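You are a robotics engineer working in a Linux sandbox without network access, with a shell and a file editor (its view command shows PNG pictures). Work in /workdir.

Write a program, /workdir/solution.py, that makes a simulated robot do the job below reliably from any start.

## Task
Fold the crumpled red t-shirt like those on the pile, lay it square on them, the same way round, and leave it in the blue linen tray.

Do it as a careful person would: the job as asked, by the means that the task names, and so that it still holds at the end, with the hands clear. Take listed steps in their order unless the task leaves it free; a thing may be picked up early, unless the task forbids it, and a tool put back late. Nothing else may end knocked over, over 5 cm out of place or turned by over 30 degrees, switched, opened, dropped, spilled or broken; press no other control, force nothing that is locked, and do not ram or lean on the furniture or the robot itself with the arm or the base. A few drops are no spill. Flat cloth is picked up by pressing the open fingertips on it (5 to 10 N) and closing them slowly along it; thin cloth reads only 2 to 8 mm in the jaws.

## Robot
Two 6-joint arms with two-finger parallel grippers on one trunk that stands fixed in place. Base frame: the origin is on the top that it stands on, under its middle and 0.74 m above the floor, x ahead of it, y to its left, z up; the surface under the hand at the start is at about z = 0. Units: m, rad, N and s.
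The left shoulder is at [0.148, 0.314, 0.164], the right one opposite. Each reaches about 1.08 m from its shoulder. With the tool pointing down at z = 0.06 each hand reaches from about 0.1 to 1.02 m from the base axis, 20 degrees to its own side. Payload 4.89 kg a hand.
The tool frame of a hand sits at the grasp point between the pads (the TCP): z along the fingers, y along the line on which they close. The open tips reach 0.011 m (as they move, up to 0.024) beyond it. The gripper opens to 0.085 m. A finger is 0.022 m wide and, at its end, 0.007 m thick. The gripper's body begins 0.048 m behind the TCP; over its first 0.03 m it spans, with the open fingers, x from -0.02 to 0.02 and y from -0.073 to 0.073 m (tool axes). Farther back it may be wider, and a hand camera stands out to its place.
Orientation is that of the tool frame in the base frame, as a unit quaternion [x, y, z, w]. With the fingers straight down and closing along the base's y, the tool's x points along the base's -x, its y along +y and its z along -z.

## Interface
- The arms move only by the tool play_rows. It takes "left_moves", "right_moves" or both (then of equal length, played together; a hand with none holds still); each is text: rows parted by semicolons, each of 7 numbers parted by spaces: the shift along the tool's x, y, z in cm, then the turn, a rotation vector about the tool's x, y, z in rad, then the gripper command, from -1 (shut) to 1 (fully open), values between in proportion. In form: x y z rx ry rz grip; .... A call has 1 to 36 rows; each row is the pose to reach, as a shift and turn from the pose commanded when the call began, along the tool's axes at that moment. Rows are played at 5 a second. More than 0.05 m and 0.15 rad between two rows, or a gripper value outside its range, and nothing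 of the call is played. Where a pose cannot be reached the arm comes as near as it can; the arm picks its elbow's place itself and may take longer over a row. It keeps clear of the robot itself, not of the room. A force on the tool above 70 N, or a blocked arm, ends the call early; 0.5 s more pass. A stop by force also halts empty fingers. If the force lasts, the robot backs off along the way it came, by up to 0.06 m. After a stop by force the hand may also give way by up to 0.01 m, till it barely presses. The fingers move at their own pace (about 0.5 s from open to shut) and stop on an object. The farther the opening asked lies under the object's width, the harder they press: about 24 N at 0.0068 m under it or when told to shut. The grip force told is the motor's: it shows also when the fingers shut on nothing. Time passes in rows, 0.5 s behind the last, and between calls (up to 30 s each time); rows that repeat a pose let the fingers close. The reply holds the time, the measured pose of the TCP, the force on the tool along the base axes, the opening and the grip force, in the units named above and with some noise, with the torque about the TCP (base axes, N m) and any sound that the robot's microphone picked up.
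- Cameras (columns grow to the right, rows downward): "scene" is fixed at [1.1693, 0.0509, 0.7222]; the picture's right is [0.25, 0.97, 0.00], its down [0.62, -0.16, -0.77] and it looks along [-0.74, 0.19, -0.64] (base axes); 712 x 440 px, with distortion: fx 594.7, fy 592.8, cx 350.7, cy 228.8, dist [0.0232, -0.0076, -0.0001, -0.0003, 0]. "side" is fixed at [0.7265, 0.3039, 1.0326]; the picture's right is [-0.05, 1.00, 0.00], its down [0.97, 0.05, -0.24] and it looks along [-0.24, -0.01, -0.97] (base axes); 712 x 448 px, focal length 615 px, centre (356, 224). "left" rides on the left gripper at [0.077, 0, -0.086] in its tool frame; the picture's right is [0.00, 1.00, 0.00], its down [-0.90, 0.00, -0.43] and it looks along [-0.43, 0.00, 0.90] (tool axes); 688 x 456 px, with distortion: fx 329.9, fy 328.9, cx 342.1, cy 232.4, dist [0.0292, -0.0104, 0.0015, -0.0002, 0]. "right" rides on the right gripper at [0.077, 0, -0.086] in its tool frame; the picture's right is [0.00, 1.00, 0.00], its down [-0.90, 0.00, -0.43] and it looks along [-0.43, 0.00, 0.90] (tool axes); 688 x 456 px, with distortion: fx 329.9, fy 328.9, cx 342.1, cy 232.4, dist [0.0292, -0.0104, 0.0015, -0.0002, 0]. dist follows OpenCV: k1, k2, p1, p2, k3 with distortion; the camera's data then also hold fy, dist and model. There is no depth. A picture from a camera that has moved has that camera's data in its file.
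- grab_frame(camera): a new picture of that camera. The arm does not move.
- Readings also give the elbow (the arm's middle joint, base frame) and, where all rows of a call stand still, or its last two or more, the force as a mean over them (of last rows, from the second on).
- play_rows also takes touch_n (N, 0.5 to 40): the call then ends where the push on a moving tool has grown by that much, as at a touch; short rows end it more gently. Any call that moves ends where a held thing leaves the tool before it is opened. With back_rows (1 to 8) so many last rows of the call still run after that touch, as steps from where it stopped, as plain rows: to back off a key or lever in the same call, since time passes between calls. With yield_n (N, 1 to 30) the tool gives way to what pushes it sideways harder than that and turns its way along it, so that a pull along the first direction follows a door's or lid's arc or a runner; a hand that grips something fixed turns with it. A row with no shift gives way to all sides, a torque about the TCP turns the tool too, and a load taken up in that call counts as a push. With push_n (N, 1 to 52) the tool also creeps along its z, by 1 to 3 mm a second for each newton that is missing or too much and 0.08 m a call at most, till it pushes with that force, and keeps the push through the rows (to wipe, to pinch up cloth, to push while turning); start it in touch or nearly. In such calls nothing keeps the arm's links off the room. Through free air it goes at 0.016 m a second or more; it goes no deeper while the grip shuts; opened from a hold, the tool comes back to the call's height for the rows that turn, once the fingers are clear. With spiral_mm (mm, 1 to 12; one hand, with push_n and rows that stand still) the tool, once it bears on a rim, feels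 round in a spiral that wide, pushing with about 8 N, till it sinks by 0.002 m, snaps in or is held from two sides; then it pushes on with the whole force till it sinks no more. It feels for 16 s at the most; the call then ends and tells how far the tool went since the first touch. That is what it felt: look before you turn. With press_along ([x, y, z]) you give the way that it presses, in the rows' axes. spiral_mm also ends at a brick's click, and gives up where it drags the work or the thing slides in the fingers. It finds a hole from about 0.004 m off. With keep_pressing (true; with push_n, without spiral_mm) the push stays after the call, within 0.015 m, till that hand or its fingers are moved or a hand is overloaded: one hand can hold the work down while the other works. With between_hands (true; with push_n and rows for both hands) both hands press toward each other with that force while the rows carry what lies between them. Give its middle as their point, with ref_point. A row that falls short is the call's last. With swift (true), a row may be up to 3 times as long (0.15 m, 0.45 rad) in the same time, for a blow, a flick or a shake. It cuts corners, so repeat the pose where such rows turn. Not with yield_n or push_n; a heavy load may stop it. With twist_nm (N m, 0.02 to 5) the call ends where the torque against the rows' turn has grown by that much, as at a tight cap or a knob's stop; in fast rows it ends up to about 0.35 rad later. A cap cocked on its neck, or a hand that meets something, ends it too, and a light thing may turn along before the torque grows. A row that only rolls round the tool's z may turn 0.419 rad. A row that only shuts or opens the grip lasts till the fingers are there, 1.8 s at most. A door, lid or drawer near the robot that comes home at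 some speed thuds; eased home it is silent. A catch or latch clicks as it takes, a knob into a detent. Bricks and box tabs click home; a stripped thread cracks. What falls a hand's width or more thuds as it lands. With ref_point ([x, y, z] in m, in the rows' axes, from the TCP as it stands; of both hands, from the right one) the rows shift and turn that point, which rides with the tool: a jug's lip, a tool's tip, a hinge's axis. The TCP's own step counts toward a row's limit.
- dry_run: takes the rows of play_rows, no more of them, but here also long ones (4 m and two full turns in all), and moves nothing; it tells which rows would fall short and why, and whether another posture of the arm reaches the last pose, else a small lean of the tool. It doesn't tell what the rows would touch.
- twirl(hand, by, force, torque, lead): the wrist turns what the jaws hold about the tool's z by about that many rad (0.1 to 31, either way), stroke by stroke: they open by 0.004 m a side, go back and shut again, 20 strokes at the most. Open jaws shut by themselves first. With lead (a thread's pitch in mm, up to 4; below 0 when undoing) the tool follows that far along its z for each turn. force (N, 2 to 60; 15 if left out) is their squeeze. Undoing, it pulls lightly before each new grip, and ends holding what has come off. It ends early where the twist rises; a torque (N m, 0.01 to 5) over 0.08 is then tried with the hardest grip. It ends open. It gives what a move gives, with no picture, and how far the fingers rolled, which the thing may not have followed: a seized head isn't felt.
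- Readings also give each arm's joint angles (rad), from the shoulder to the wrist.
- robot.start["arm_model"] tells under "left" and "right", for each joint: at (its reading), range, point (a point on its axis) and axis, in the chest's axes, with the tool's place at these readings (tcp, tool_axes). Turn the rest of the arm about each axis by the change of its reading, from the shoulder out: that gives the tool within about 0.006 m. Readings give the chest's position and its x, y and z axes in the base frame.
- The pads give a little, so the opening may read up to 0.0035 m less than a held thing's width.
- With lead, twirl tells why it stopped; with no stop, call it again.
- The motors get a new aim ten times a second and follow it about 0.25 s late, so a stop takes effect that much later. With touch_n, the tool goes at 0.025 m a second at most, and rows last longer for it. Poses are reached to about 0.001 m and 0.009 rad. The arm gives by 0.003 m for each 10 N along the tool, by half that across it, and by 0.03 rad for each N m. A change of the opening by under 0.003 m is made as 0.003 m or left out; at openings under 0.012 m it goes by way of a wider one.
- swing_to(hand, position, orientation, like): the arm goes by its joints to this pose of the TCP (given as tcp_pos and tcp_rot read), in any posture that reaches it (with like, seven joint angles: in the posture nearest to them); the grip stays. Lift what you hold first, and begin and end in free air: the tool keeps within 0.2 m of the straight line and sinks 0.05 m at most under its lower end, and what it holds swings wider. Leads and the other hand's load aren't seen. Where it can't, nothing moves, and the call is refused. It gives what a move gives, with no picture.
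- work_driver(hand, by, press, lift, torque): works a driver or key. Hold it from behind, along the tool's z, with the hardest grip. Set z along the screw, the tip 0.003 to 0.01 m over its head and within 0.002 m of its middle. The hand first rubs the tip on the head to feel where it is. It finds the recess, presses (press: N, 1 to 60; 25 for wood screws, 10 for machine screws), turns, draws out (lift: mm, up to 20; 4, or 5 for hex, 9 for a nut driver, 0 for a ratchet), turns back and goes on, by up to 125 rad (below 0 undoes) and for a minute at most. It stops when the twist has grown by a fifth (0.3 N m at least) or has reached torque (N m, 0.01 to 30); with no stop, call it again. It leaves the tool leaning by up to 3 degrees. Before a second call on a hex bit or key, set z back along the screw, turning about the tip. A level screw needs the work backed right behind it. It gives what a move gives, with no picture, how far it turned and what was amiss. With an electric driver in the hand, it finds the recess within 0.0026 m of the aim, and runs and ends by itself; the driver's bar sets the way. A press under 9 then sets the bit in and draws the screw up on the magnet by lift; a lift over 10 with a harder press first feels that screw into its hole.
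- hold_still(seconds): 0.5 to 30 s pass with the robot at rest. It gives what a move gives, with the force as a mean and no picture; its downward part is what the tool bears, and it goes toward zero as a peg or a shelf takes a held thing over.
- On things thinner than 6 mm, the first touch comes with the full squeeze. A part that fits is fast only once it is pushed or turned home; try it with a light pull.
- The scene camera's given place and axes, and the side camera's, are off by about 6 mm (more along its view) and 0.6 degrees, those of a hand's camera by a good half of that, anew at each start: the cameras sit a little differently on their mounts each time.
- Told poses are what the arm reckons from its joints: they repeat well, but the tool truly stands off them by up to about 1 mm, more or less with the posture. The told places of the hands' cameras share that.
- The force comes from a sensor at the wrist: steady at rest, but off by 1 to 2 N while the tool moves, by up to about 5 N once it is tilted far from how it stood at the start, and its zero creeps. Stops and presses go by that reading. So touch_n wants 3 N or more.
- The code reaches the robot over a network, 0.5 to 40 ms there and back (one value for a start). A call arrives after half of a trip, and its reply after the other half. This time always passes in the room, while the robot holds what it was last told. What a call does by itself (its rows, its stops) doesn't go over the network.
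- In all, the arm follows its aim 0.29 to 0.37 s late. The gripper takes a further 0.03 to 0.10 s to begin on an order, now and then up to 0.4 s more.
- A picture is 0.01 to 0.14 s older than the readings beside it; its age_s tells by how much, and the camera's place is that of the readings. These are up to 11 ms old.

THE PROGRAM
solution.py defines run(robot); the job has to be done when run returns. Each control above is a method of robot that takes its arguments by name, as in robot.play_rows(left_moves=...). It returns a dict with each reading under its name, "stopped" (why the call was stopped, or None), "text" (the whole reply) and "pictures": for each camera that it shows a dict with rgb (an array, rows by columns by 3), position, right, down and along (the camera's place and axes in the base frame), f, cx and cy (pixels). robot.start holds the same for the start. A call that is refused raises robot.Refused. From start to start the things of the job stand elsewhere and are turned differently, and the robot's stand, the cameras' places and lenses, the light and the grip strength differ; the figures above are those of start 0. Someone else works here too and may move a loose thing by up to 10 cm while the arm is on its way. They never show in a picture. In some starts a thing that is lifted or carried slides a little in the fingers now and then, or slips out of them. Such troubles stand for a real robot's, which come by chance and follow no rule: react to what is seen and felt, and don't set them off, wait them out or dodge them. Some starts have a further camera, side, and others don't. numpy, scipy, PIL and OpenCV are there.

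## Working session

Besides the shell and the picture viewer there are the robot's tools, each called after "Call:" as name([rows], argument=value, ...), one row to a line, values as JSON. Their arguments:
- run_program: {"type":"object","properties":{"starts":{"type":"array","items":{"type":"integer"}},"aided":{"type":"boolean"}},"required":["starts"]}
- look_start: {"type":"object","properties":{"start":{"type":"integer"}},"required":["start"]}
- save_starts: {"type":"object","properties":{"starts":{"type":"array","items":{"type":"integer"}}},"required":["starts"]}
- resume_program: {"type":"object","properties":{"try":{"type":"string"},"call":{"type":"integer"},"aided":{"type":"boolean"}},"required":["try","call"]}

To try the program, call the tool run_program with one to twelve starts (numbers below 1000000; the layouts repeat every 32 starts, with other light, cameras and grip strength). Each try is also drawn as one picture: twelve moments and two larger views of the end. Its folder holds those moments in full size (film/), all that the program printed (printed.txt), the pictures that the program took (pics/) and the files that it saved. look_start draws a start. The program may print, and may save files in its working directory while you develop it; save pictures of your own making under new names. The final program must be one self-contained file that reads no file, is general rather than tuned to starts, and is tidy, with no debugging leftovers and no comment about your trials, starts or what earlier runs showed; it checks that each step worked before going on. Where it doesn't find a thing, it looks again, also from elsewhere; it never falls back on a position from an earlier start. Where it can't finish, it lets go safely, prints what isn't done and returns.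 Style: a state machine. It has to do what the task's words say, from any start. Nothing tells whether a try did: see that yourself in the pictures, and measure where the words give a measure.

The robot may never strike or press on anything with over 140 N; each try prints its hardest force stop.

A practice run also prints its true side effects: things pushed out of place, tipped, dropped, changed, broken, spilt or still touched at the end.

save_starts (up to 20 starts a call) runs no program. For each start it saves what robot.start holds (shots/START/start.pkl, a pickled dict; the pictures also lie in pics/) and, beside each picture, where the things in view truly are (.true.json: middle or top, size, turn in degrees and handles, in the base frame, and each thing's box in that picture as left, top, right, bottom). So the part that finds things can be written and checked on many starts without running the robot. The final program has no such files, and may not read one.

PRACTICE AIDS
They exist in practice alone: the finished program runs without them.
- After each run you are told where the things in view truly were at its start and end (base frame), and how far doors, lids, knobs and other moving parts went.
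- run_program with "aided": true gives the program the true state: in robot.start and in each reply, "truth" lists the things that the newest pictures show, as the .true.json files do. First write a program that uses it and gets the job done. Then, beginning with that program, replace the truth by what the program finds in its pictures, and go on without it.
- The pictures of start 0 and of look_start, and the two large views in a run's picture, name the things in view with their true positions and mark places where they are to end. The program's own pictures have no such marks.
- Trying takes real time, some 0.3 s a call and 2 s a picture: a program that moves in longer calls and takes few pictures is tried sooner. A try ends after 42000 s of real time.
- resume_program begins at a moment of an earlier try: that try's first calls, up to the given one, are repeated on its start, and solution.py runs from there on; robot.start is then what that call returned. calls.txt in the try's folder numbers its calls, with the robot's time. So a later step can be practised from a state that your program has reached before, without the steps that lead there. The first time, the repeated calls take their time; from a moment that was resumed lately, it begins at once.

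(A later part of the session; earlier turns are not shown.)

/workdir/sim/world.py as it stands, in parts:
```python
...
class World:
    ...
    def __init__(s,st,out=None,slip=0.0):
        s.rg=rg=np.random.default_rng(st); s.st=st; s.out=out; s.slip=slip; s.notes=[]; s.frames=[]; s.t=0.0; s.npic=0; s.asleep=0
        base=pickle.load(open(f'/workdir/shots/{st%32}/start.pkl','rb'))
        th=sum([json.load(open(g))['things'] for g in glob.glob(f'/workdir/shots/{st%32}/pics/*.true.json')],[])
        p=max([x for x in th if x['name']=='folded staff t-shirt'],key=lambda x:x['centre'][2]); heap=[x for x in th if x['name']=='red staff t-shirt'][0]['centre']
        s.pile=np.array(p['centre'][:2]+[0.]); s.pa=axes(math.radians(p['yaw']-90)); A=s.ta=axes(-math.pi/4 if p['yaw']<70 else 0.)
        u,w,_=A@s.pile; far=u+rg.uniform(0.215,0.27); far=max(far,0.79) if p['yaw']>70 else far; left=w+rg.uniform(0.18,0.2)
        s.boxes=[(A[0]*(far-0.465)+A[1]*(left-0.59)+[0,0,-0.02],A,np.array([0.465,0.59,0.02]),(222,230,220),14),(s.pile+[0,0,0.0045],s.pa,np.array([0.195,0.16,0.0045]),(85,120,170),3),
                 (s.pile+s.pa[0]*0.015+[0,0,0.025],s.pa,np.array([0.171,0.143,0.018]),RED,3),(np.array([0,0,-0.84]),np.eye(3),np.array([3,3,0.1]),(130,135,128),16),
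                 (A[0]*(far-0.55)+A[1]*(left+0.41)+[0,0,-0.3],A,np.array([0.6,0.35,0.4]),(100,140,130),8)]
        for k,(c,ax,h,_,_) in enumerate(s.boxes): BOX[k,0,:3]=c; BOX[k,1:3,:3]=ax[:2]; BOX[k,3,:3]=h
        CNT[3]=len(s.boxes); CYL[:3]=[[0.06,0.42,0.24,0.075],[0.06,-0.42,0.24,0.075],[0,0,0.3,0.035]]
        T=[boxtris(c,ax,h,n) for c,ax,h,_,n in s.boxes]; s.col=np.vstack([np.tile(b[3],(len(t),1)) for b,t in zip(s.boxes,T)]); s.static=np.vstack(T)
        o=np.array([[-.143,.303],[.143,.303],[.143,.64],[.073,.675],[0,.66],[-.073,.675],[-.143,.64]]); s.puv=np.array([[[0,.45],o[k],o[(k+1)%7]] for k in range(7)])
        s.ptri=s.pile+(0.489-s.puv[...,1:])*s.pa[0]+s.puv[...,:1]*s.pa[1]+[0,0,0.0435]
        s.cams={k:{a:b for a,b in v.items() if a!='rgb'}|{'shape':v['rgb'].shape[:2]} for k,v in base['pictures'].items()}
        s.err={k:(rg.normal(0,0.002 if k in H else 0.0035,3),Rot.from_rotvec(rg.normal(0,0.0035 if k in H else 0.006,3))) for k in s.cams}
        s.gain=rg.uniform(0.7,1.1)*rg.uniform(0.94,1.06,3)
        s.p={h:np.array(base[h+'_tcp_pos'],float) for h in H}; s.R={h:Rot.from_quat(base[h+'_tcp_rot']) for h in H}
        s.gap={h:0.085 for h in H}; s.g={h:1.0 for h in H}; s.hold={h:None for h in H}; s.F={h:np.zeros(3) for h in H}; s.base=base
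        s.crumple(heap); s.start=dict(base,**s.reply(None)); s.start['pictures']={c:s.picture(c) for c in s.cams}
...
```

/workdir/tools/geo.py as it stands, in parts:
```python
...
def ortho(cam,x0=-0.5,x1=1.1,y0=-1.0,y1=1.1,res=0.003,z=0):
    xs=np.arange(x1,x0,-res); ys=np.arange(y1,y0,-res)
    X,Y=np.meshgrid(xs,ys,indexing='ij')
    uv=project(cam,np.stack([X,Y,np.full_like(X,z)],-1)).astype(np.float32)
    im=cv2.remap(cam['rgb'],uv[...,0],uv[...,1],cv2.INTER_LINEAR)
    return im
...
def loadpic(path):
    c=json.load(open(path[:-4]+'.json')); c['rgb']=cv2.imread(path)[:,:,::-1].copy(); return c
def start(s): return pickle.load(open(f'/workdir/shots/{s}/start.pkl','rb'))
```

```bash
cd /workdir; cat sim/cloth.py; cat tools/geo.py tools/mont.py; cat exp/e3.py
```

```text
import numpy as np, cv2
from scipy.spatial import Delaunay
import jit
HALF=[(0.242,0),(0.242,0.412),(0.29,0.405),(0.355,0.53),(0.2,0.618),(0.073,0.675),(0.04,0.663)]
OUT=np.array(HALF+[(-x,y) for x,y in HALF[::-1]])
def mesh(h=0.023):
    B=[]; key=[]
    for a,b in zip(OUT,np.roll(OUT,-1,0)):
        n=max(1,round(np.linalg.norm(b-a)/h)); key.append(len(B)); B+=[a+(b-a)*k/n for k in range(n)]
    c=(OUT*1000).astype(np.float32); ins=lambda p:cv2.pointPolygonTest(c,(float(p[0]*1000),float(p[1]*1000)),True)/1000
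    rg=np.random.default_rng(0); I=[]
    for j,y in enumerate(np.arange(h*0.866,0.7,h*0.866)):
        for x in np.arange(-20,20)*h+(j%2)*h/2:
            if ins((x,y))>0.5*h: I.append(np.array([x,y])+rg.normal(0,h*0.07,2))
    U=np.array(B+I); t=Delaunay(U).simplices
    cr=lambda t:(U[t[:,1],0]-U[t[:,0],0])*(U[t[:,2],1]-U[t[:,0],1])-(U[t[:,1],1]-U[t[:,0],1])*(U[t[:,2],0]-U[t[:,0],0])
    t=t[[ins(U[k].mean(0))>0.002 for k in t]]; f=cr(t)<0; t[f]=t[f][:,::-1]
    return U,t,key,len(B)
UV,tri,KEY,NBND=mesh(); N=len(UV); NT=len(tri)
ed={}
for t in tri:
    for k in range(3): ed.setdefault(tuple(sorted((t[k],t[(k+1)%3]))),[]).append(t[(k+2)%3])
el=list(ed); np.random.default_rng(1).shuffle(el); el=[tuple(e) for e in el]
f4=lambda *s:np.zeros(s,'f4'); i4=lambda *s:np.zeros(s,'i4')
TR=tri.astype('i4').copy(); E=np.array(el,'i4'); NE=len(E); EL=np.linalg.norm(UV[E[:,0]]-UV[E[:,1]],axis=1).astype('f4')
BI=np.array([[*e,*ed[e]] for e in el if len(ed[e])==2],'i4'); NB=len(BI); BK=f4(NB,4)
for k,q in enumerate(BI):
    w=np.linalg.svd(np.c_[UV[q],np.ones(4)].T)[2][-1]; BK[k]=w/np.linalg.norm(w)
U4=f4(N,4); U4[:,:2]=UV
X=f4(N,4); D=f4(N,4); V=f4(N,4); W=np.ones(N,'f4'); XR=f4(N,4); NRM=f4(N,4)
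PIN=-np.ones(N,'i4'); PT=f4(N,4); PV=f4(N,4); FH=f4(3,4); NOC=i4(N)
MC=60000; CAND=i4(MC,5); ACT=i4(MC,4); AW=f4(MC,4); AN=f4(MC,4); CNT=i4(4)
BOX=f4(8,4,4); CYL=f4(4,4); PAR=f4(16)
GS=4096; HEAD=i4(GS); NXT=i4(NE+NT); CEN=f4(NE+NT,4); TMP=f4(4,4)
DT=1/3000; TH=0.005; MARG=0.009; CELL=0.045
PAR[:7]=[0.55,0.5,1.0,2.5,1500,0.003,0.002]   # mu table, mu cloth, drag, normal drag, bending, bend damping
IW,IH=712,456; ZB=f4(IH,IW); ID=i4(IH,IW); BA=f4(IH,IW,4); RT=f4(20000,3,4)
SRC='''
def hsh(x:i,y:i,z:i)->i:
    return (x*73+y*619+z*1931)&4095
def ptri(p:v,a:v,b:v,c:v)->v:
    ab=b-a; ac=c-a; ap=p-a; d1=dot(ab,ap); d2=dot(ac,ap); aa=dot(ab,ab); bb=dot(ac,ac); m=dot(ab,ac)
    if d1<=0 and d2<=0: return vec(1,0,0)
    d3=d1-aa; d4=d2-m
    if d3>=0 and d4<=d3: return vec(0,1,0)
    vc=d1*d4-d3*d2
    if vc<=0 and d1>=0 and d3<=0: return vec(1-d1/aa,d1/aa,0)
    d5=d1-m; d6=d2-bb
    if d6>=0 and d5<=d6: return vec(0,0,1)
    vb=d5*d2-d1*d6
    if vb<=0 and d2>=0 and d6<=0: return vec(1-d2/bb,0,d2/bb)
    va=d3*d6-d5*d4
    if va<=0 and d4>=d3 and d5>=d6:
        w=(d4-d3)/(d4-d3+d5-d6+1e-20); return vec(0,1-w,w)
    s=1/(va+vb+vc+1e-30)
    return vec(va*s,vb*s,vc*s)
def pseg(a:v,b:v,c:v,d:v)->v:
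    u=b-a; w=d-c; r=a-c; A=dot(u,u); B=dot(u,w); Cc=dot(w,w); e=dot(u,r); f=dot(w,r); den=A*Cc-B*B
    s=min(1.0,max(0.0,(B*f-e*Cc)/(den+1e-14))); t=min(1.0,max(0.0,(B*s+f)/Cc)); s=min(1.0,max(0.0,(B*t-e)/A))
    return vec(1-s,s,t-1,-t)
def wts(k:i,a:v,b:v,c:v,d:v)->v:
    if k: return pseg(a,b,c,d)
    w=ptri(a,b,c,d)
    return vec(1,-w.x,-w.y,-w.z)
def addc(k:i,a:i,b:i,c:i,d:i):
    w=wts(k,X[a],X[b],X[c],X[d]); r=X[a]*w.x+X[b]*w.y+X[c]*w.z+X[d]*w.w; n=CNT[0]
    if dot(r,r)<(TH+MARG)*(TH+MARG) and n<MC:
        u=U4[a]*w.x+U4[b]*w.y+U4[c]*w.z+U4[d]*w.w
        if dot(u,u)>dot(r,r)*1.3+0.00003:
            CAND[n,0]=a; CAND[n,1]=b; CAND[n,2]=c; CAND[n,3]=d; CAND[n,4]=k; CNT[0]=n+1
def broad():
    CNT[0]=0; CNT[2]+=1
    for m in range(2):
        for k in range(GS): HEAD[k]=-1
        for t in range(NE if m else NT):
            if m: c=(X[E[t,0]]+X[E[t,1]])*0.5
            else: c=(X[TR[t,0]]+X[TR[t,1]]+X[TR[t,2]])*0.333333
            CEN[t]=c; g=floor(c/CELL); h=hsh(int(g.x),int(g.y),int(g.z)); NXT[t]=HEAD[h]; HEAD[h]=t
        for i in range(NE if m else N):
            if m: p=CEN[i]
            else: p=X[i]
            lo=floor((p-0.028)/CELL); hi=floor((p+0.028)/CELL)
            for x in range(int(lo.x),int(hi.x)+1):
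                for y in range(int(lo.y),int(hi.y)+1):
                    for z in range(int(lo.z),int(hi.z)+1):
                        t=HEAD[hsh(x,y,z)]
                        while t>=0:
                            r=CEN[t]-p; r2=dot(r,r)
                            if m:
                                if t>i and r2<0.00075:
                                    a=E[i,0]; b=E[i,1]; e=E[t,0]; f=E[t,1]; u=(U4[a]+U4[b]-U4[e]-U4[f])*0.5
                                    if a!=e and a!=f and b!=e and b!=f and dot(u,u)>1.2*r2: addc(1,a,b,e,f)
                            elif r2<0.00065:
                                a=TR[t,0]; b=TR[t,1]; e=TR[t,2]
                                if a!=i and b!=i and e!=i: addc(0,i,a,b,e)
                            t=NXT[t]
    for i in range(N): XR[i]=X[i]
def narrow():
    n=0
    for k in range(CNT[0]):
        a=CAND[k,0]; b=CAND[k,1]; c=CAND[k,2]; d=CAND[k,3]; m=CAND[k,4]
        if NOC[a]+NOC[b]+NOC[c]+NOC[d]: continue
        w=wts(m,X[a],X[b],X[c],X[d]); r=X[a]*w.x+X[b]*w.y+X[c]*w.z+X[d]*w.w; r2=dot(r,r)
        if m and (w.x<0.02 or w.y<0.02 or w.z>-0.02 or w.w>-0.02): continue
        if r2<(TH+0.0012)*(TH+0.0012) and r2>0.0000006:
            ACT[n,0]=a; ACT[n,1]=b; ACT[n,2]=c; ACT[n,3]=d; AW[n]=w; AN[n]=r/sqrt(r2); n+=1
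    CNT[1]=n
def touch(i:i,n:v,pen:f,mu:f):
    d=D[i]+n*min(pen,0.0004); t=d-n*dot(d,n); l=sqrt(dot(t,t))+1e-12
    D[i]=d-t*min(1.0,mu*pen/l)
def sub(ph:i):
    kb=PAR[4]*DT*DT; kd=PAR[4]*PAR[5]*DT*DT
    for i in range(N):
        v=V[i]; vn=dot(v,NRM[i]); v=v-(v*PAR[2]+NRM[i]*(vn*PAR[3]*(1+abs(vn))))*DT; D[i]=(v+vec(0,0,-9.81*DT))*DT
    if ph==0:
        for k in range(NB):
            a=BI[k,0]; b=BI[k,1]; c=BI[k,2]; d=BI[k,3]; w=BK[k]
            r=((X[a]*w.x+X[b]*w.y+X[c]*w.z+X[d]*w.w)*kb+(V[a]*w.x+V[b]*w.y+V[c]*w.z+V[d]*w.w)*(kd*3))*3
            D[a]-=r*w.x; D[b]-=r*w.y; D[c]-=r*w.z; D[d]-=r*w.w
    for i in range(N):
        if PIN[i]>=0: D[i]=PV[i]*DT
    for k in range(NE):
        a=E[k,0]; b=E[k,1]; r=(X[a]-X[b])+(D[a]-D[b]); l=sqrt(dot(r,r))+1e-9; s=l-EL[k]
        if s<0: s=s*PAR[6]
        r=r*(s/(l*(W[a]+W[b]+1e-3))); D[a]-=r*W[a]; D[b]+=r*W[b]
        if W[a]+W[b]==1:
            if W[a]==0: FH[PIN[a]]-=r
            else: FH[PIN[b]]+=r
    for k in range(CNT[1]):
        a=ACT[k,0]; b=ACT[k,1]; c=ACT[k,2]; d=ACT[k,3]; w=AW[k]; n=AN[k]
        dd=D[a]*w.x+D[b]*w.y+D[c]*w.z+D[d]*w.w; dn=dot(dd,n); gap=TH-dot(X[a]*w.x+X[b]*w.y+X[c]*w.z+X[d]*w.w,n)
        pen=min(gap,0.00001)-dn
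        if pen>0:
            t=dd-n*dn; l=sqrt(dot(t,t))+1e-12; r=(n*pen-t*min(1.0,PAR[1]*pen/l))/(dot(w,w)+w.w*w.w)
            D[a]+=r*(w.x*W[a]); D[b]+=r*(w.y*W[b]); D[c]+=r*(w.z*W[c]); D[d]+=r*(w.w*W[d])
    for i in range(N):
        if W[i]>0:
            p=X[i]+D[i]
            if p.z<0.14:
                for k in range(CNT[3]):
                    r=p-BOX[k,0]; h=BOX[k,3]
                    if abs(r.z)<h.z+TH:
                        q=vec(dot(r,BOX[k,1]),dot(r,BOX[k,2]),r.z); e=abs(q)-h; m=max(e.x,e.y,e.z)
                        if m<TH*0.5:
                            if m>0: o=max(e,vec(0,0,0)); m=sqrt(dot(o,o)); o=o/m
                            else: o=vec(e.x>=m,e.y>=m,e.z>=m)
                            if m<TH*0.5:
                                n=BOX[k,1]*(o.x if q.x>0 else -o.x)+BOX[k,2]*(o.y if q.y>0 else -o.y)+vec(0,0,o.z if q.z>0 else -o.z)
                                touch(i,n,TH*0.5-m,PAR[0])
            if p.x<0.16:
                for k in range(3):
                    c4=CYL[k]; r=vec(p.x-c4.x,p.y-c4.y,0); l=sqrt(dot(r,r))+1e-9
                    if l<c4.w and p.z<c4.z: touch(i,r/l,c4.w-l,0.3)
        X[i]+=D[i]; V[i]=D[i]/DT
def step(ms:i):
    for i in range(N):
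        NRM[i]=vec(0,0,0)
        if PIN[i]>=0: PV[i]=(PT[i]-X[i])*(1000/ms)
    for t in range(NT):
        a=TR[t,0]; b=TR[t,1]; c=TR[t,2]; n=cross(X[b]-X[a],X[c]-X[a]); NRM[a]+=n; NRM[b]+=n; NRM[c]+=n
    for i in range(N): NRM[i]=NRM[i]/(sqrt(dot(NRM[i],NRM[i]))+1e-12)
    for s in range(ms):
        if s%2==0:
            lo=vec(9,9,9); hi=vec(-9,-9,-9)
            for i in range(N): d=X[i]-XR[i]; lo=min(lo,d); hi=max(hi,d)
            d=hi-lo
            if dot(d,d)>MARG*MARG*1.5: broad()
            narrow()
        for k in range(3): sub(k)
def raster(n:i,w:i,h:i):
    for t in range(n):
        a=RT[t,0]; b=RT[t,1]; c=RT[t,2]
        if min(a.z,b.z,c.z)<=0: continue
        den=(b.x-a.x)*(c.y-a.y)-(b.y-a.y)*(c.x-a.x)
        if abs(den)<1e-6: continue
        for y in range(max(0,int(min(a.y,b.y,c.y))),min(h,int(max(a.y,b.y,c.y))+1)):
            for x in range(max(0,int(min(a.x,b.x,c.x))),min(w,int(max(a.x,b.x,c.x))+1)):
                u=((x-a.x)*(c.y-a.y)-(y-a.y)*(c.x-a.x))/den; v=((b.x-a.x)*(y-a.y)-(b.y-a.y)*(x-a.x))/den
                if u>=-1e-4 and v>=-1e-4 and u+v<=1.0001:
                    q=vec((1-u-v)*a.z,u*b.z,v*c.z); z=q.x+q.y+q.z
                    if z>ZB[y,x]: ZB[y,x]=z; ID[y,x]=t; BA[y,x]=q/z
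'''
K=jit.build(SRC,globals())
if __name__=='__main__':
    import time
    BOX[0]=[[0.4,0,-0.05,0],[1,0,0,0],[0,1,0,0],[1,1,0.05,0]]; CNT[3]=1; CYL[:]=9
    X[:,0]=0.4+0.02*np.sin(UV[:,0]*15); X[:,1]=UV[:,0]; X[:,2]=UV[:,1]+0.05
    for k in range(6):
        t=time.time()
        for j in range(50): K['step'](10)
        print(N,NE,round(time.time()-t,2),CNT,X[:,2].max(),np.abs(V).max(),np.ptp(X[:,:3],axis=0))
import numpy as np, cv2, json, pickle
def project(cam, P):
    P=np.asarray(P,float)
    d=P-np.asarray(cam['position'])
    z=d@np.asarray(cam['along']); x=d@np.asarray(cam['right'])/z; y=d@np.asarray(cam['down'])/z
    r2=x*x+y*y
    if cam.get('dist') is not None:
        k1,k2,p1,p2,k3=cam['dist']
        s=1+k1*r2+k2*r2**2+k3*r2**3
        x,y=x*s+2*p1*x*y+p2*(r2+2*x*x), y*s+p1*(r2+2*y*y)+2*p2*x*y
    u=cam['f']*x+cam['cx']; v=cam.get('fy',cam['f'])*y+cam['cy']
    bad=(z<0.02)|(r2>2.5)
    return np.stack([np.where(bad,-1e4,u),np.where(bad,-1e4,v)],-1)
def ortho(cam,x0=-0.5,x1=1.1,y0=-1.0,y1=1.1,res=0.003,z=0):
    xs=np.arange(x1,x0,-res); ys=np.arange(y1,y0,-res)
    X,Y=np.meshgrid(xs,ys,indexing='ij')
    uv=project(cam,np.stack([X,Y,np.full_like(X,z)],-1)).astype(np.float32)
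    im=cv2.remap(cam['rgb'],uv[...,0],uv[...,1],cv2.INTER_LINEAR)
    return im
def grid(im,x0=-0.5,x1=1.1,y0=-1.0,y1=1.1,res=0.003,step=0.1):
    im=im.copy(); o=im.copy()
    for x in np.arange(np.ceil(x0/step)*step,x1,step):
        r=int(round((x1-x)/res)); cv2.line(o,(0,r),(im.shape[1],r),(255,255,0),1)
    for y in np.arange(np.ceil(y0/step)*step,y1,step):
        c=int(round((y1-y)/res)); cv2.line(o,(c,0),(c,im.shape[0]),(255,255,0),1)
    im=cv2.addWeighted(im,0.8,o,0.2,0)
    for x in np.arange(np.ceil(x0/step)*step,x1,step):
        r=int(round((x1-x)/res)); cv2.putText(im,f'{x:.1f}',(0,r+4),0,0.35,(255,255,0),1)
    for y in np.arange(np.ceil(y0/step)*step,y1,step):
        c=int(round((y1-y)/res)); cv2.putText(im,f'{y:.1f}',(c-12,10),0,0.33,(255,255,0),1)
    return im
def loadpic(path):
    c=json.load(open(path[:-4]+'.json')); c['rgb']=cv2.imread(path)[:,:,::-1].copy(); return c
def start(s): return pickle.load(open(f'/workdir/shots/{s}/start.pkl','rb'))
import sys, cv2, numpy as np
# usage: mont.py cols width files...
cols=int(sys.argv[1]); w=int(sys.argv[2]); h=int(w*0.645); ims=[]
for f in sys.argv[3:]:
    im=cv2.imread(f); im=cv2.resize(im,(w,h),interpolation=cv2.INTER_AREA if w<im.shape[1] else cv2.INTER_CUBIC)
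    im=(255*(im/255.)**0.75).astype(np.uint8)
    p=f.split('/'); cv2.putText(im,(p[1] if len(p)>2 else '')+' '+p[-1][:-4],(4,14),0,0.45,(0,255,255),1); ims.append(im)
while len(ims)%cols: ims.append(np.zeros_like(ims[0]))
cv2.imwrite('/workdir/view/o.jpg',np.vstack([np.hstack(ims[i:i+cols]) for i in range(0,len(ims),cols)]),[1,88])
V={1:('sleeve',0),3:('sleeve',1),8:('sleeve',2),13:('sleeve',3),
   17:('collar',-0.03,1),18:('collar',0.03,1),25:('collar',-0.03,-1),26:('collar',0.03,-1),
   0:('hem',0),2:('hem',1),7:('collar',0.0,-1),12:('two',0)}
def top(b):
    b.yaw={h:0.0 for h in H}
    b.go('view',dict(left=[0.35,0.5,0.4],right=([0.50,-0.08,0.62],down(0,-0.3,0)) if 0 else ([0.42,-0.1,0.6],down()),g=1)); b.look('right','scene','side')
def lay2(b,w,yc=-0.08):
    L=lambda x,z,ww=w,**k:dict(right=[x,yc-ww/2,z],left=[x,yc+ww/2,z],dir=0,**k)
    b.go('lift',L(0.55,0.45,min(w,0.5)),L(0.6,0.82,w-0.06),L(0.6,0.82,v=0.03))
    b.look('scene','left')
    b.go('lay',L(0.88,0.72,v=0.08),L(0.8,0.45),L(0.55,0.2,v=0.07),L(0.27,0.035,v=0.06))
    b.release('left','right'); top(b)
def run(robot):
    b=Bot(robot); T=shirt(robot.start); n=np.array(T['neck']); c=np.array(T['centre'])
    v=V[variant(robot,V)]; print('variant',v,time.strftime('%H:%M:%S'))
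    u=(n-c); u[2]=0; u/=np.linalg.norm(u); w=np.array([-u[1],u[0],0])
    b.go('clear',dict(left=[0.35,0.5,0.4]))
    if v[0]=='sleeve':
        p=np.array(T['own_corners'][3]); b.pinch(right=p)
        b.go('lift',dict(right=[p[0],p[1],0.3]),dict(right=[0.5,0.0,0.9]))
        if v[1]<2:
            b.go('lay',dict(right=[0.5,0.25,0.82],v=0.07),dict(right=[0.5,0.1,0.45]),dict(right=[0.5,-0.42,0.1],v=0.08)) if v[1]==0 else \
            b.go('lay',dict(right=[0.8,0.1,0.75],v=0.07),dict(right=[0.65,0.0,0.45]),dict(right=[0.35,-0.42,0.1],v=0.08))
            b.look('scene','side','left')
            b.pinch(left=b.T['own_corners'][2])
        else:
            b.go('hang',dict(right=[0.5,-0.05,1.0])); robot.hold_still(seconds=0.5); b.look('scene')
            q=np.array(b.T['own_corners'][2]); d=q-BASE['left']; a=math.atan2(d[1],d[0]); f=np.array([math.cos(a),math.sin(a),0])
            R=down(a,1.2,a); q[2]+=0.02
            b.go('reach',dict(left=(q-0.2*f,R),g=0.5 if v[1]==2 else 0.0)); b.look('left','scene')
            q=np.array(b.T['own_corners'][2]); q[2]+=0.015
            b.go('take',dict(left=(q,R),v=0.06),dict(left=(q+0.002*f,R),g=-1,n=3,v=0.04)); b.look('left','scene')
        lay2(b,0.68)
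    elif v[0]=='collar':
        p=n+0.008*u+v[1]*w; b.yaw['right']=-0.3 if v[1]==0 else 0.0
        b.pinch(right=p,g=-0.3,z=0.023)
        b.go('lift',dict(right=[p[0],p[1],0.3]),dict(right=[0.5,-0.08,0.85]))
        for cp in ([0.5,0.35,0.7],):
            b.go('view',dict(left=aim([0.5,-0.08,0.55],cp),g=1)); b.look('left')
        b.go('clear',dict(left=[0.4,0.5,0.4]))
        if v[2]>0: b.go('lay',dict(right=[0.82,-0.08,0.72],v=0.08),dict(right=[0.6,-0.08,0.4]),dict(right=[0.2,-0.08,0.035],v=0.07))
        else: b.go('lay',dict(right=[0.25,-0.12,0.72],v=0.08),dict(right=[0.4,-0.1,0.4]),dict(right=[0.8,-0.08,0.035],v=0.07))
        b.release('right'); top(b)
    elif v[0]=='hem':
        p=np.array(T['own_corners'][0]); b.pinch(right=p)
        b.go('lift',dict(right=[p[0],p[1],0.3]),dict(right=[0.5,0.0,0.9]))
        b.go('lay',dict(right=[0.5,0.25,0.82],v=0.07),dict(right=[0.5,0.1,0.45]),dict(right=[0.5,-0.45,0.1],v=0.08))
        b.look('scene','side','left')
        b.pinch(left=b.T['own_corners'][1 if v[1]==0 else 2])
        lay2(b,0.47 if v[1]==0 else 0.76)
    else:
        p=n+0.008*u; b.yaw={'left':-PI/2,'right':PI/2}
        a=math.atan2(w[1],w[0])
        RL,RR=down(a,0.4,a),down(a+PI,0.4,a+PI)
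        pl,pr=p-0.03*w,p+0.03*w
        at=lambda z,**k:dict(left=([pl[0],pl[1],z],RL),right=([pr[0],pr[1],z],RR),**k)
        b.go('down',at(0.14,g=-0.2),at(0.04,v=0.06),at(0.026,v=0.01)); b.look('left','right','scene')
        b.go('pinch',at(0.023,v=0.01),at(0.026,g=-1,n=4,v=0.01),at(0.027,v=0.01))
        lay2(b,0.22)
```

View /workdir/start0/pics/000_scene.png

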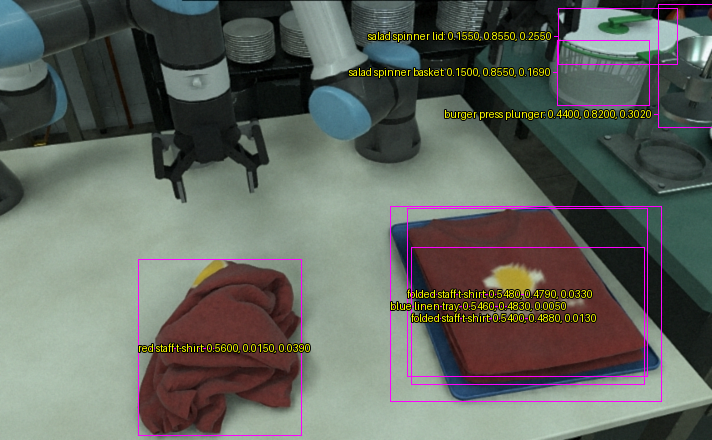

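View /workdir/start0/pics/000_side.png

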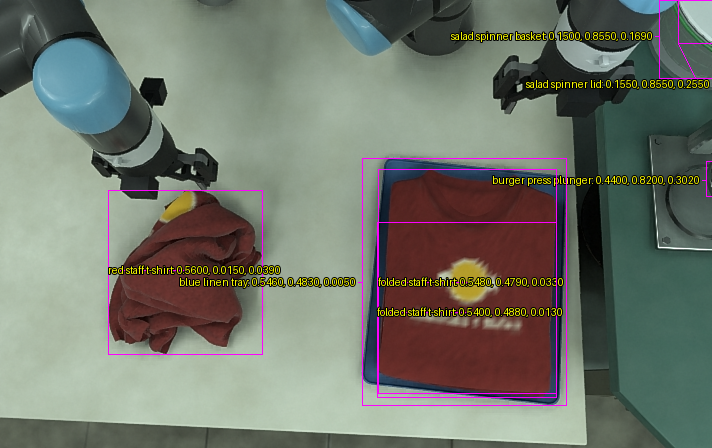

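```bash
cd /workdir; ls runs/005_start0/pics runs/005_start12/pics runs/005_start17/pics| grep png | tr '\n' ' '; cat runs/005_start0/calls.txt | cut -c1-150 | head -30; python3 -c "
import pickle,numpy as np
for s in (0,4,13):
    d=pickle.load(open(f'shots/{s}/start.pkl','rb')); m=d['arm_model']; print(list(d.keys())); print({h:(type(m[h]),) for h in m}); print(m['left'] if s==0 else str(m['left'])[:200])
"
```

```text
000_left.png 000_right.png 000_scene.png 000_side.png 008_scene.png 009_side.png 010_left.png 015_scene.png 016_left.png 021_right.png 022_scene.png 023_side.png 000_left.png 000_right.png 000_scene.png 000_side.png 003_left.png 004_right.png 005_scene.png 009_scene.png 010_left.png 015_right.png 016_scene.png 017_side.png 000_left.png 000_right.png 000_scene.png 000_side.png 008_left.png 014_right.png 015_scene.png 016_side.png 1 1.0 s play_rows
2 3.1 s play_rows
3 10.8 s play_rows
4 13.9 s play_rows
5 19.2 s play_rows
6 19.3 s grab_frame
7 19.3 s grab_frame
8 19.4 s grab_frame
9 22.4 s play_rows
10 26.0 s play_rows
11 29.0 s play_rows
12 29.0 s grab_frame
13 29.1 s grab_frame
14 33.9 s play_rows
15 35.6 s play_rows
16 38.7 s play_rows
17 38.7 s grab_frame
18 38.8 s grab_frame
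19 38.9 s grab_frame
['stopped', 'text', 'clock', 'left_tcp_pos', 'left_tcp_rot', 'left_force', 'left_moment', 'left_finger_gap', 'left_grip_force', 'left_joint angles', 'left_elbow', 'right_tcp_pos', 'right_tcp_rot', 'right_force', 'right_moment', 'right_finger_gap', 'right_grip_force', 'right_joint angles', 'right_elbow', 'chest position', 'chest axes', 'pictures', 'arm_model']
{'left': (<class 'dict'>,), 'right': (<class 'dict'>,)}
{'at': [-0.69534, -0.4194, 0.0, 1.91061, 1.49121, 1.5708, -0.69516], 'range': [[-2.96706, 2.96706], [-1.65806, 1.95477], [0.0, 0.0], [0.03491, 2.86234], [-1.15192, 4.76475], [-2.96706, 2.96706], [-3.05433, 3.05433]], 'point': [[0.06, 0.42, 0.0], [0.1484, 0.314, 0.0], [0.1484, 0.314, 0.0], [-0.0684, 0.3038, 0.3882], [0.2316, 0.5541, 0.4194], [0.313, 0.4566, 0.4194], [0.3898, 0.5206, 0.3194]], 'axis': [[0.0, 0.0, -1.0], [-0.6406, 0.7679, 0.0], [0.0, 0.0, 0.0], [-0.6406, 0.7679, 0.0], [0.6406, -0.7679, 0.0], [0.7679, 0.6406, 0.0], [0.0, -0.0001, 1.0]], 'slides': [False, False, False, False, False, False, False], 'tcp': [0.3898, 0.5206, 0.1773], 'tool_axes': [[-1.0, -0.0001, 0.0], [-0.0001, 1.0, 0.0001], [0.0, 0.0001, -1.0]]}
['stopped', 'text', 'clock', 'left_tcp_pos', 'left_tcp_rot', 'left_force', 'left_moment', 'left_finger_gap', 'left_grip_force', 'left_joint angles', 'left_elbow', 'right_tcp_pos', 'right_tcp_rot', 'right_force', 'right_moment', 'right_finger_gap', 'right_grip_force', 'right_joint angles', 'right_elbow', 'chest position', 'chest axes', 'pictures', 'arm_model']
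{'left': (<class 'dict'>,), 'right': (<class 'dict'>,)}
{'at': [-0.14434, 0.03246, 0.0, 1.68354, 1.71653, 1.5694, -0.14504], 'range': [[-2.96706, 2.96706], [-1.65806, 1.95477], [0.0, 0.0], [0.03491, 2.86234], [-1.15192, 4.76475], [-2.96706, 2.96706], [-3.0
['stopped', 'text', 'clock', 'left_tcp_pos', 'left_tcp_rot', 'left_force', 'left_moment', 'left_finger_gap', 'left_grip_force', 'left_joint angles', 'left_elbow', 'right_tcp_pos', 'right_tcp_rot', 'right_force', 'right_moment', 'right_finger_gap', 'right_grip_force', 'right_joint angles', 'right_elbow', 'chest position', 'chest axes', 'pictures', 'arm_model']
{'left': (<class 'dict'>,), 'right': (<class 'dict'>,)}
{'at': [-0.51679, -0.28047, 0.0, 1.97519, 1.69314, 1.57027, -0.51679], 'range': [[-2.96706, 2.96706], [-1.65806, 1.95477], [0.0, 0.0], [0.03491, 2.86234], [-1.15192, 4.76475], [-2.96706, 2.96706], [-3
```

```bash
cd /workdir; python3 tools/mont.py 2 688 runs/005_start0/pics/021_right.png runs/005_start0/pics/023_side.png runs/005_start0/pics/000_right.png shots/4/pics/000_scene.png
```

```text
(no output)
```

View /workdir/view/o.jpg

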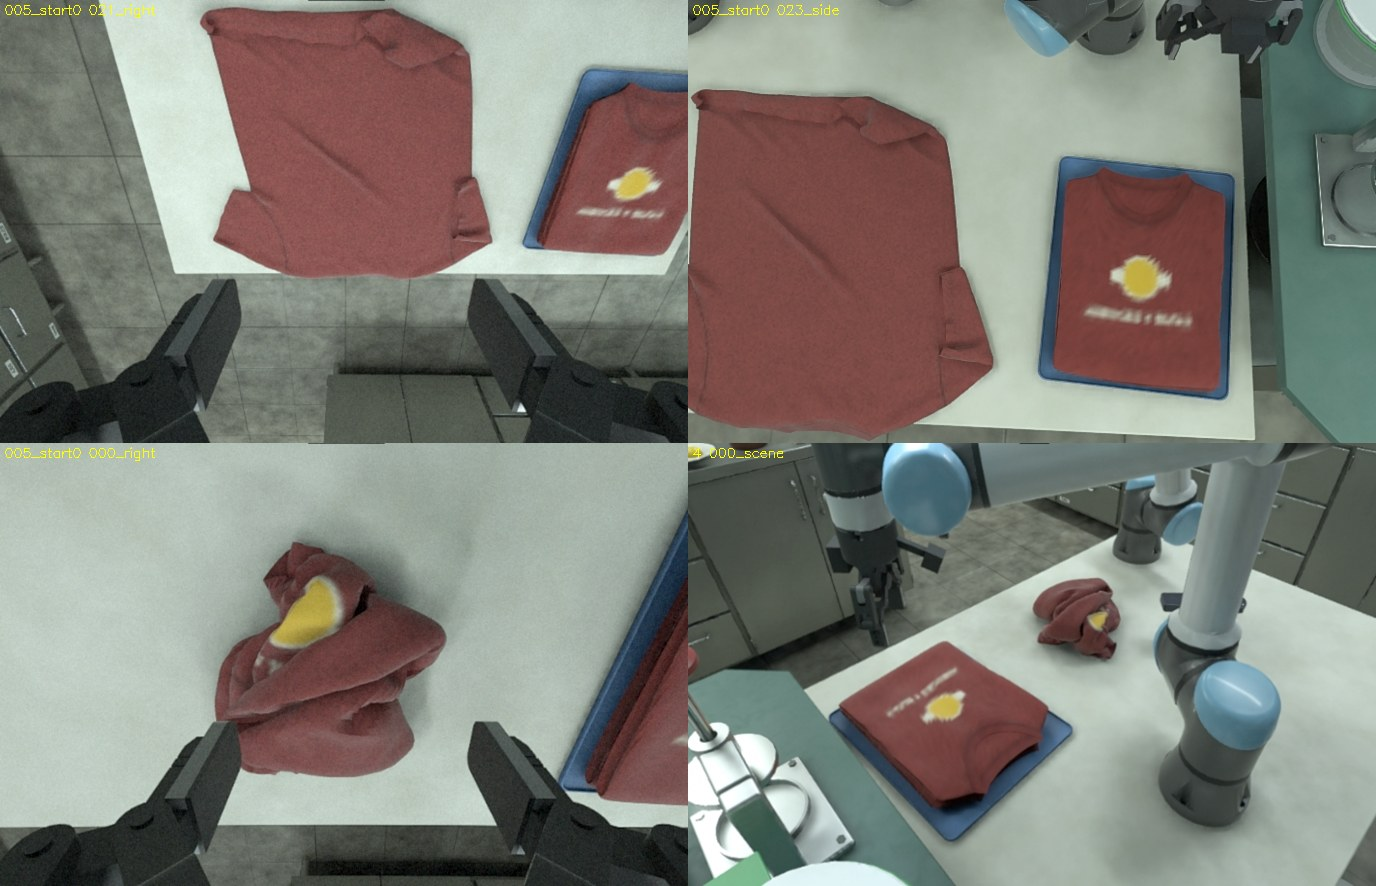

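```bash
cd /workdir; cat > /tmp/h.py <<'E'
import sys; sys.path.insert(0,'tools')
from geo import *
import glob
T=[]
for s in range(32):
    for cam in ('side','right'):
        f=f'shots/{s}/pics/000_{cam}.png'
        try: c=loadpic(f); th=json.load(open(f[:-4]+'.true.json'))['things']
        except Exception as e: continue
        t=[x for x in th if x['name']=='red staff t-shirt']
        if not t: continue
        t=t[0]; p=np.array(t['centre']); d=p-c['position']
        if np.hypot(*d[:2])/-d[2]>0.33: continue
        r=0.2; im=ortho(c,p[0]-r,p[0]+r,p[1]-r,p[1]+r,0.0012,0.008); im=(255*(im/255.)**0.7).astype(np.uint8)
        for k,q in enumerate(t['own_corners']+[t['neck']]):
            cv2.putText(im,['h1','h2','t1','t2','n'][k],(int((p[1]+r-q[1])/0.0012),int((p[0]+r-q[0])/0.0012)),0,0.4,(0,255,255),1); cv2.circle(im,(int((p[1]+r-q[1])/0.0012),int((p[0]+r-q[0])/0.0012)),2,(0,255,0),-1)
        cv2.putText(im,f'{s} {cam}',(2,12),0,0.45,(255,255,0),1); T.append(im[:333,:333])
        if len(T)==1: print(t)
print(len(T)); T=T[:8]
cv2.imwrite('view/o.jpg',np.vstack([np.hstack(T[i:i+4]) for i in range(0,8,4)])[:,:,::-1])
E
python3 /tmp/h.py
```

```text
{'name': 'red staff t-shirt', 'centre': [0.632, 0.009, 0.039], 'corners': [[0.49, -0.013, 0.003], [0.751, -0.103, 0.013], [0.757, 0.078, 0.005], [0.569, 0.12, 0.046]], 'top_z': 0.112, 'own_corners': [[0.76, -0.025, 0.002], [0.68, -0.007, 0.002], [0.64, 0.078, 0.001], [0.721, -0.106, 0.001]], 'lies_open': 0.14, 'neck': [0.511, 0.009, 0.002], 'box': [197, 276, 301, 408]}
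20
```

View /workdir/view/o.jpg

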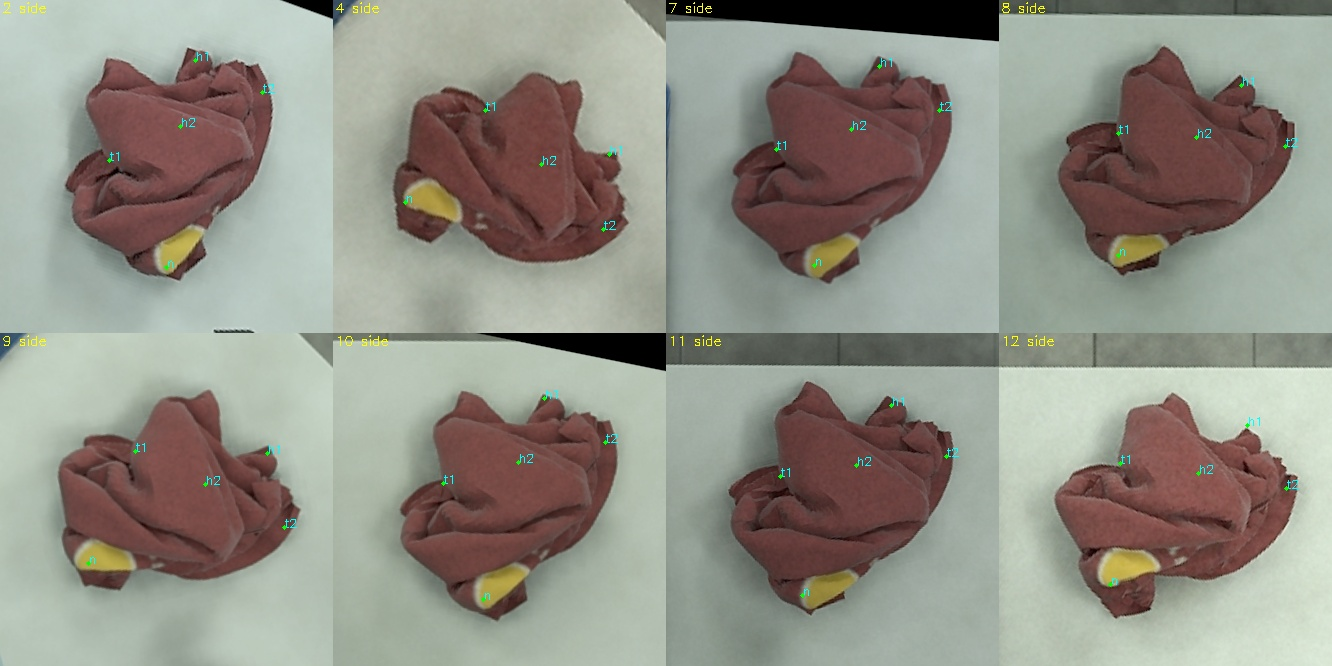

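```bash
cd /workdir; ls runs/005_start2/pics runs/005_start1/pics runs/005_start3/pics | grep png | tr '\n' ' '; python3 tools/mont.py 3 460 runs/005_start2/pics/009_side.png runs/005_start2/pics/015_scene.png runs/005_start2/pics/021_right.png runs/005_start0/pics/009_side.png runs/005_start1/pics/008_scene.png runs/005_start1/pics/02?_right.png; cut -c1-260 runs/005_start2/printed.txt | head -30
```

```text
000_left.png 000_right.png 000_scene.png 000_side.png 008_scene.png 009_side.png 010_left.png 015_scene.png 016_left.png 021_right.png 022_scene.png 023_side.png 000_left.png 000_right.png 000_scene.png 000_side.png 008_scene.png 009_side.png 010_left.png 015_scene.png 016_left.png 021_right.png 022_scene.png 023_side.png 000_left.png 000_right.png 000_scene.png 000_side.png 008_scene.png 009_side.png 010_left.png 015_scene.png 016_left.png 021_right.png 022_scene.png 023_side.png variant ('hem', 1) 18:06:41
[1 clear] 4s t=1.1 | l [0.35, 0.5, 0.399] F [0.4, -0.1, -0.7] g 0.0852 | r [0.475, 0.013, 0.33] F [0.0, -0.2, 0.1] g 0.0852
      open 0.14 neck [0.511, 0.009, 0.002] corners [[0.76, -0.025, 0.002], [0.68, -0.007, 0.002], [0.64, 0.078, 0.001], [0.721, -0.106, 0.001]] top 0.112
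[2 down] 54s t=3.4 | l [0.35, 0.5, 0.4] F [0.1, 0.6, 0.4] g 0.0852 | r [0.76, -0.025, 0.025] F [-0.5, -0.3, 0.1] g 0.0428
      open 0.14 neck [0.511, 0.009, 0.002] corners [[0.761, -0.024, 0.002], [0.68, -0.007, 0.002], [0.64, 0.078, 0.001], [0.721, -0.106, 0.001]] top 0.112
[3 pinch] 288s t=6.7 | l [0.35, 0.5, 0.4] F [0.1, 0.2, 0.2] g 0.0852 | r [0.761, -0.024, 0.026] F [-0.1, -0.1, 2.8] g 0.0036
      open 0.14 neck [0.511, 0.009, 0.002] corners [[0.766, -0.024, 0.001], [0.68, -0.007, 0.002], [0.64, 0.078, 0.001], [0.721, -0.106, 0.001]] top 0.112
[4 lift] 554s t=10.2 | l [0.35, 0.5, 0.4] F [0.3, 0.5, -0.2] g 0.0852 | r [0.498, -0.002, 0.898] F [-2.4, -1.1, -0.8] g 0.0036
      open 0.07 neck [0.541, 0.003, 0.204] corners [[0.518, 0.013, 0.895], [0.519, 0.086, 0.448], [0.51, 0.04, 0.115], [0.606, 0.06, 0.362]] top 0.898
[5 lay] 983s t=15.4 | l [0.35, 0.5, 0.4] F [-0.5, 0.1, -0.6] g 0.0852 | r [0.502, -0.451, 0.101] F [0.4, 0.4, -0.6] g 0.0036
      open 0.31 neck [0.539, 0.149, 0.017] corners [[0.508, -0.45, 0.076], [0.551, -0.045, 0.033], [0.496, 0.208, 0.009], [0.551, -0.022, 0.001]] top 0.098
[6 look scene side left] 994s
      open 0.31 neck [0.539, 0.149, 0.017] corners [[0.508, -0.45, 0.076], [0.551, -0.045, 0.033], [0.496, 0.208, 0.009], [0.551, -0.022, 0.001]] top 0.098
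[7 down] 1184s t=17.9 | l [0.496, 0.208, 0.025] F [0.0, 0.5, 0.8] g 0.0424 | r [0.502, -0.451, 0.101] F [-0.2, -0.7, -0.2] g 0.0036
      open 0.31 neck [0.539, 0.149, 0.016] corners [[0.508, -0.45, 0.076], [0.551, -0.045, 0.032], [0.495, 0.211, 0.009], [0.551, -0.022, 0.001]] top 0.098
[8 pinch] 1356s t=20.4 | l [0.497, 0.208, 0.026] F [1.1, 0.3, 4.8] g 0.0028 | r [0.502, -0.451, 0.101] F [-0.2, -0.5, -0.1] g 0.0036
      open 0.31 neck [0.539, 0.149, 0.015] corners [[0.508, -0.45, 0.076], [0.551, -0.045, 0.032], [0.493, 0.208, 0.01], [0.551, -0.023, 0.001]] top 0.098
[9 lift] 1497s t=23.3 | l [0.604, 0.297, 0.817] F [-2.6, -1.2, 0.3] g 0.0028 | r [0.598, -0.457, 0.819] F [-0.1, 1.4, 1.8] g 0.0036
      open 0.16 neck [0.601, 0.124, 0.466] corners [[0.621, -0.456, 0.809], [0.655, -0.04, 0.671], [0.614, 0.298, 0.804], [0.613, -0.222, 0.342]] top 0.823
[10 look scene left] 1504s
      open 0.16 neck [0.598, 0.123, 0.466] corners [[0.621, -0.457, 0.808], [0.654, -0.04, 0.677], [0.615, 0.298, 0.804], [0.607, -0.222, 0.342]] top 0.822
[11 lay] 1706s t=28.0 | l [0.271, 0.302, 0.038] F [1.0, -1.2, -0.6] g 0.0028 | r [0.289, -0.461, 0.045] F [0.7, 1.0, 0.2] g 0.0036
      ! right hand out of reach, approached as far as the arm can: row 20 (row 20: the arm would meet the robot's body; short by 0.022 m and 0.0 rad)
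      open 0.62 neck [0.545, 0.131, 0.002] corners [[0.295, -0.46, 0.021], [0.353, -0.04, 0.014], [0.267, 0.302, 0.021], [0.671, -0.217, 0.002]] top 0.042
[12 release] 1769s t=29.8 | l [0.271, 0.302, 0.157] F [-0.3, 0.2, -0.3] g 0.0428 | r [0.29, -0.461, 0.166] F [0.4, 0.4, -0.2] g 0.0424
      open 0.62 neck [0.546, 0.131, 0.002] corners [[0.29, -0.469, 0.015], [0.352, -0.044, 0.014], [0.255, 0.295, 0.019], [0.671, -0.217, 0.002]] top 0.039
[13 view] 1781s t=32.9 | l [0.352, 0.498, 0.4] F [0.0, 0.3, -0.3] g 0.0852 | r [0.419, -0.101, 0.601] F [0.4, -0.5, -0.1] g 0.0852
      open 0.62 neck [0.546, 0.131, 0.002] corners [[0.29, -0.469, 0.015], [0.352, -0.044, 0.014], [0.255, 0.295, 0.019], [0.671, -0.217, 0.002]] top 0.039
[14 look right scene side] 1785s
      open 0.62 neck [0.546, 0.131, 0.002] corners [[0.29, -0.469, 0.015], [0.352, -0.044, 0.014], [0.255, 0.295, 0.019], [0.671, -0.217, 0.002]] top 0.039
```

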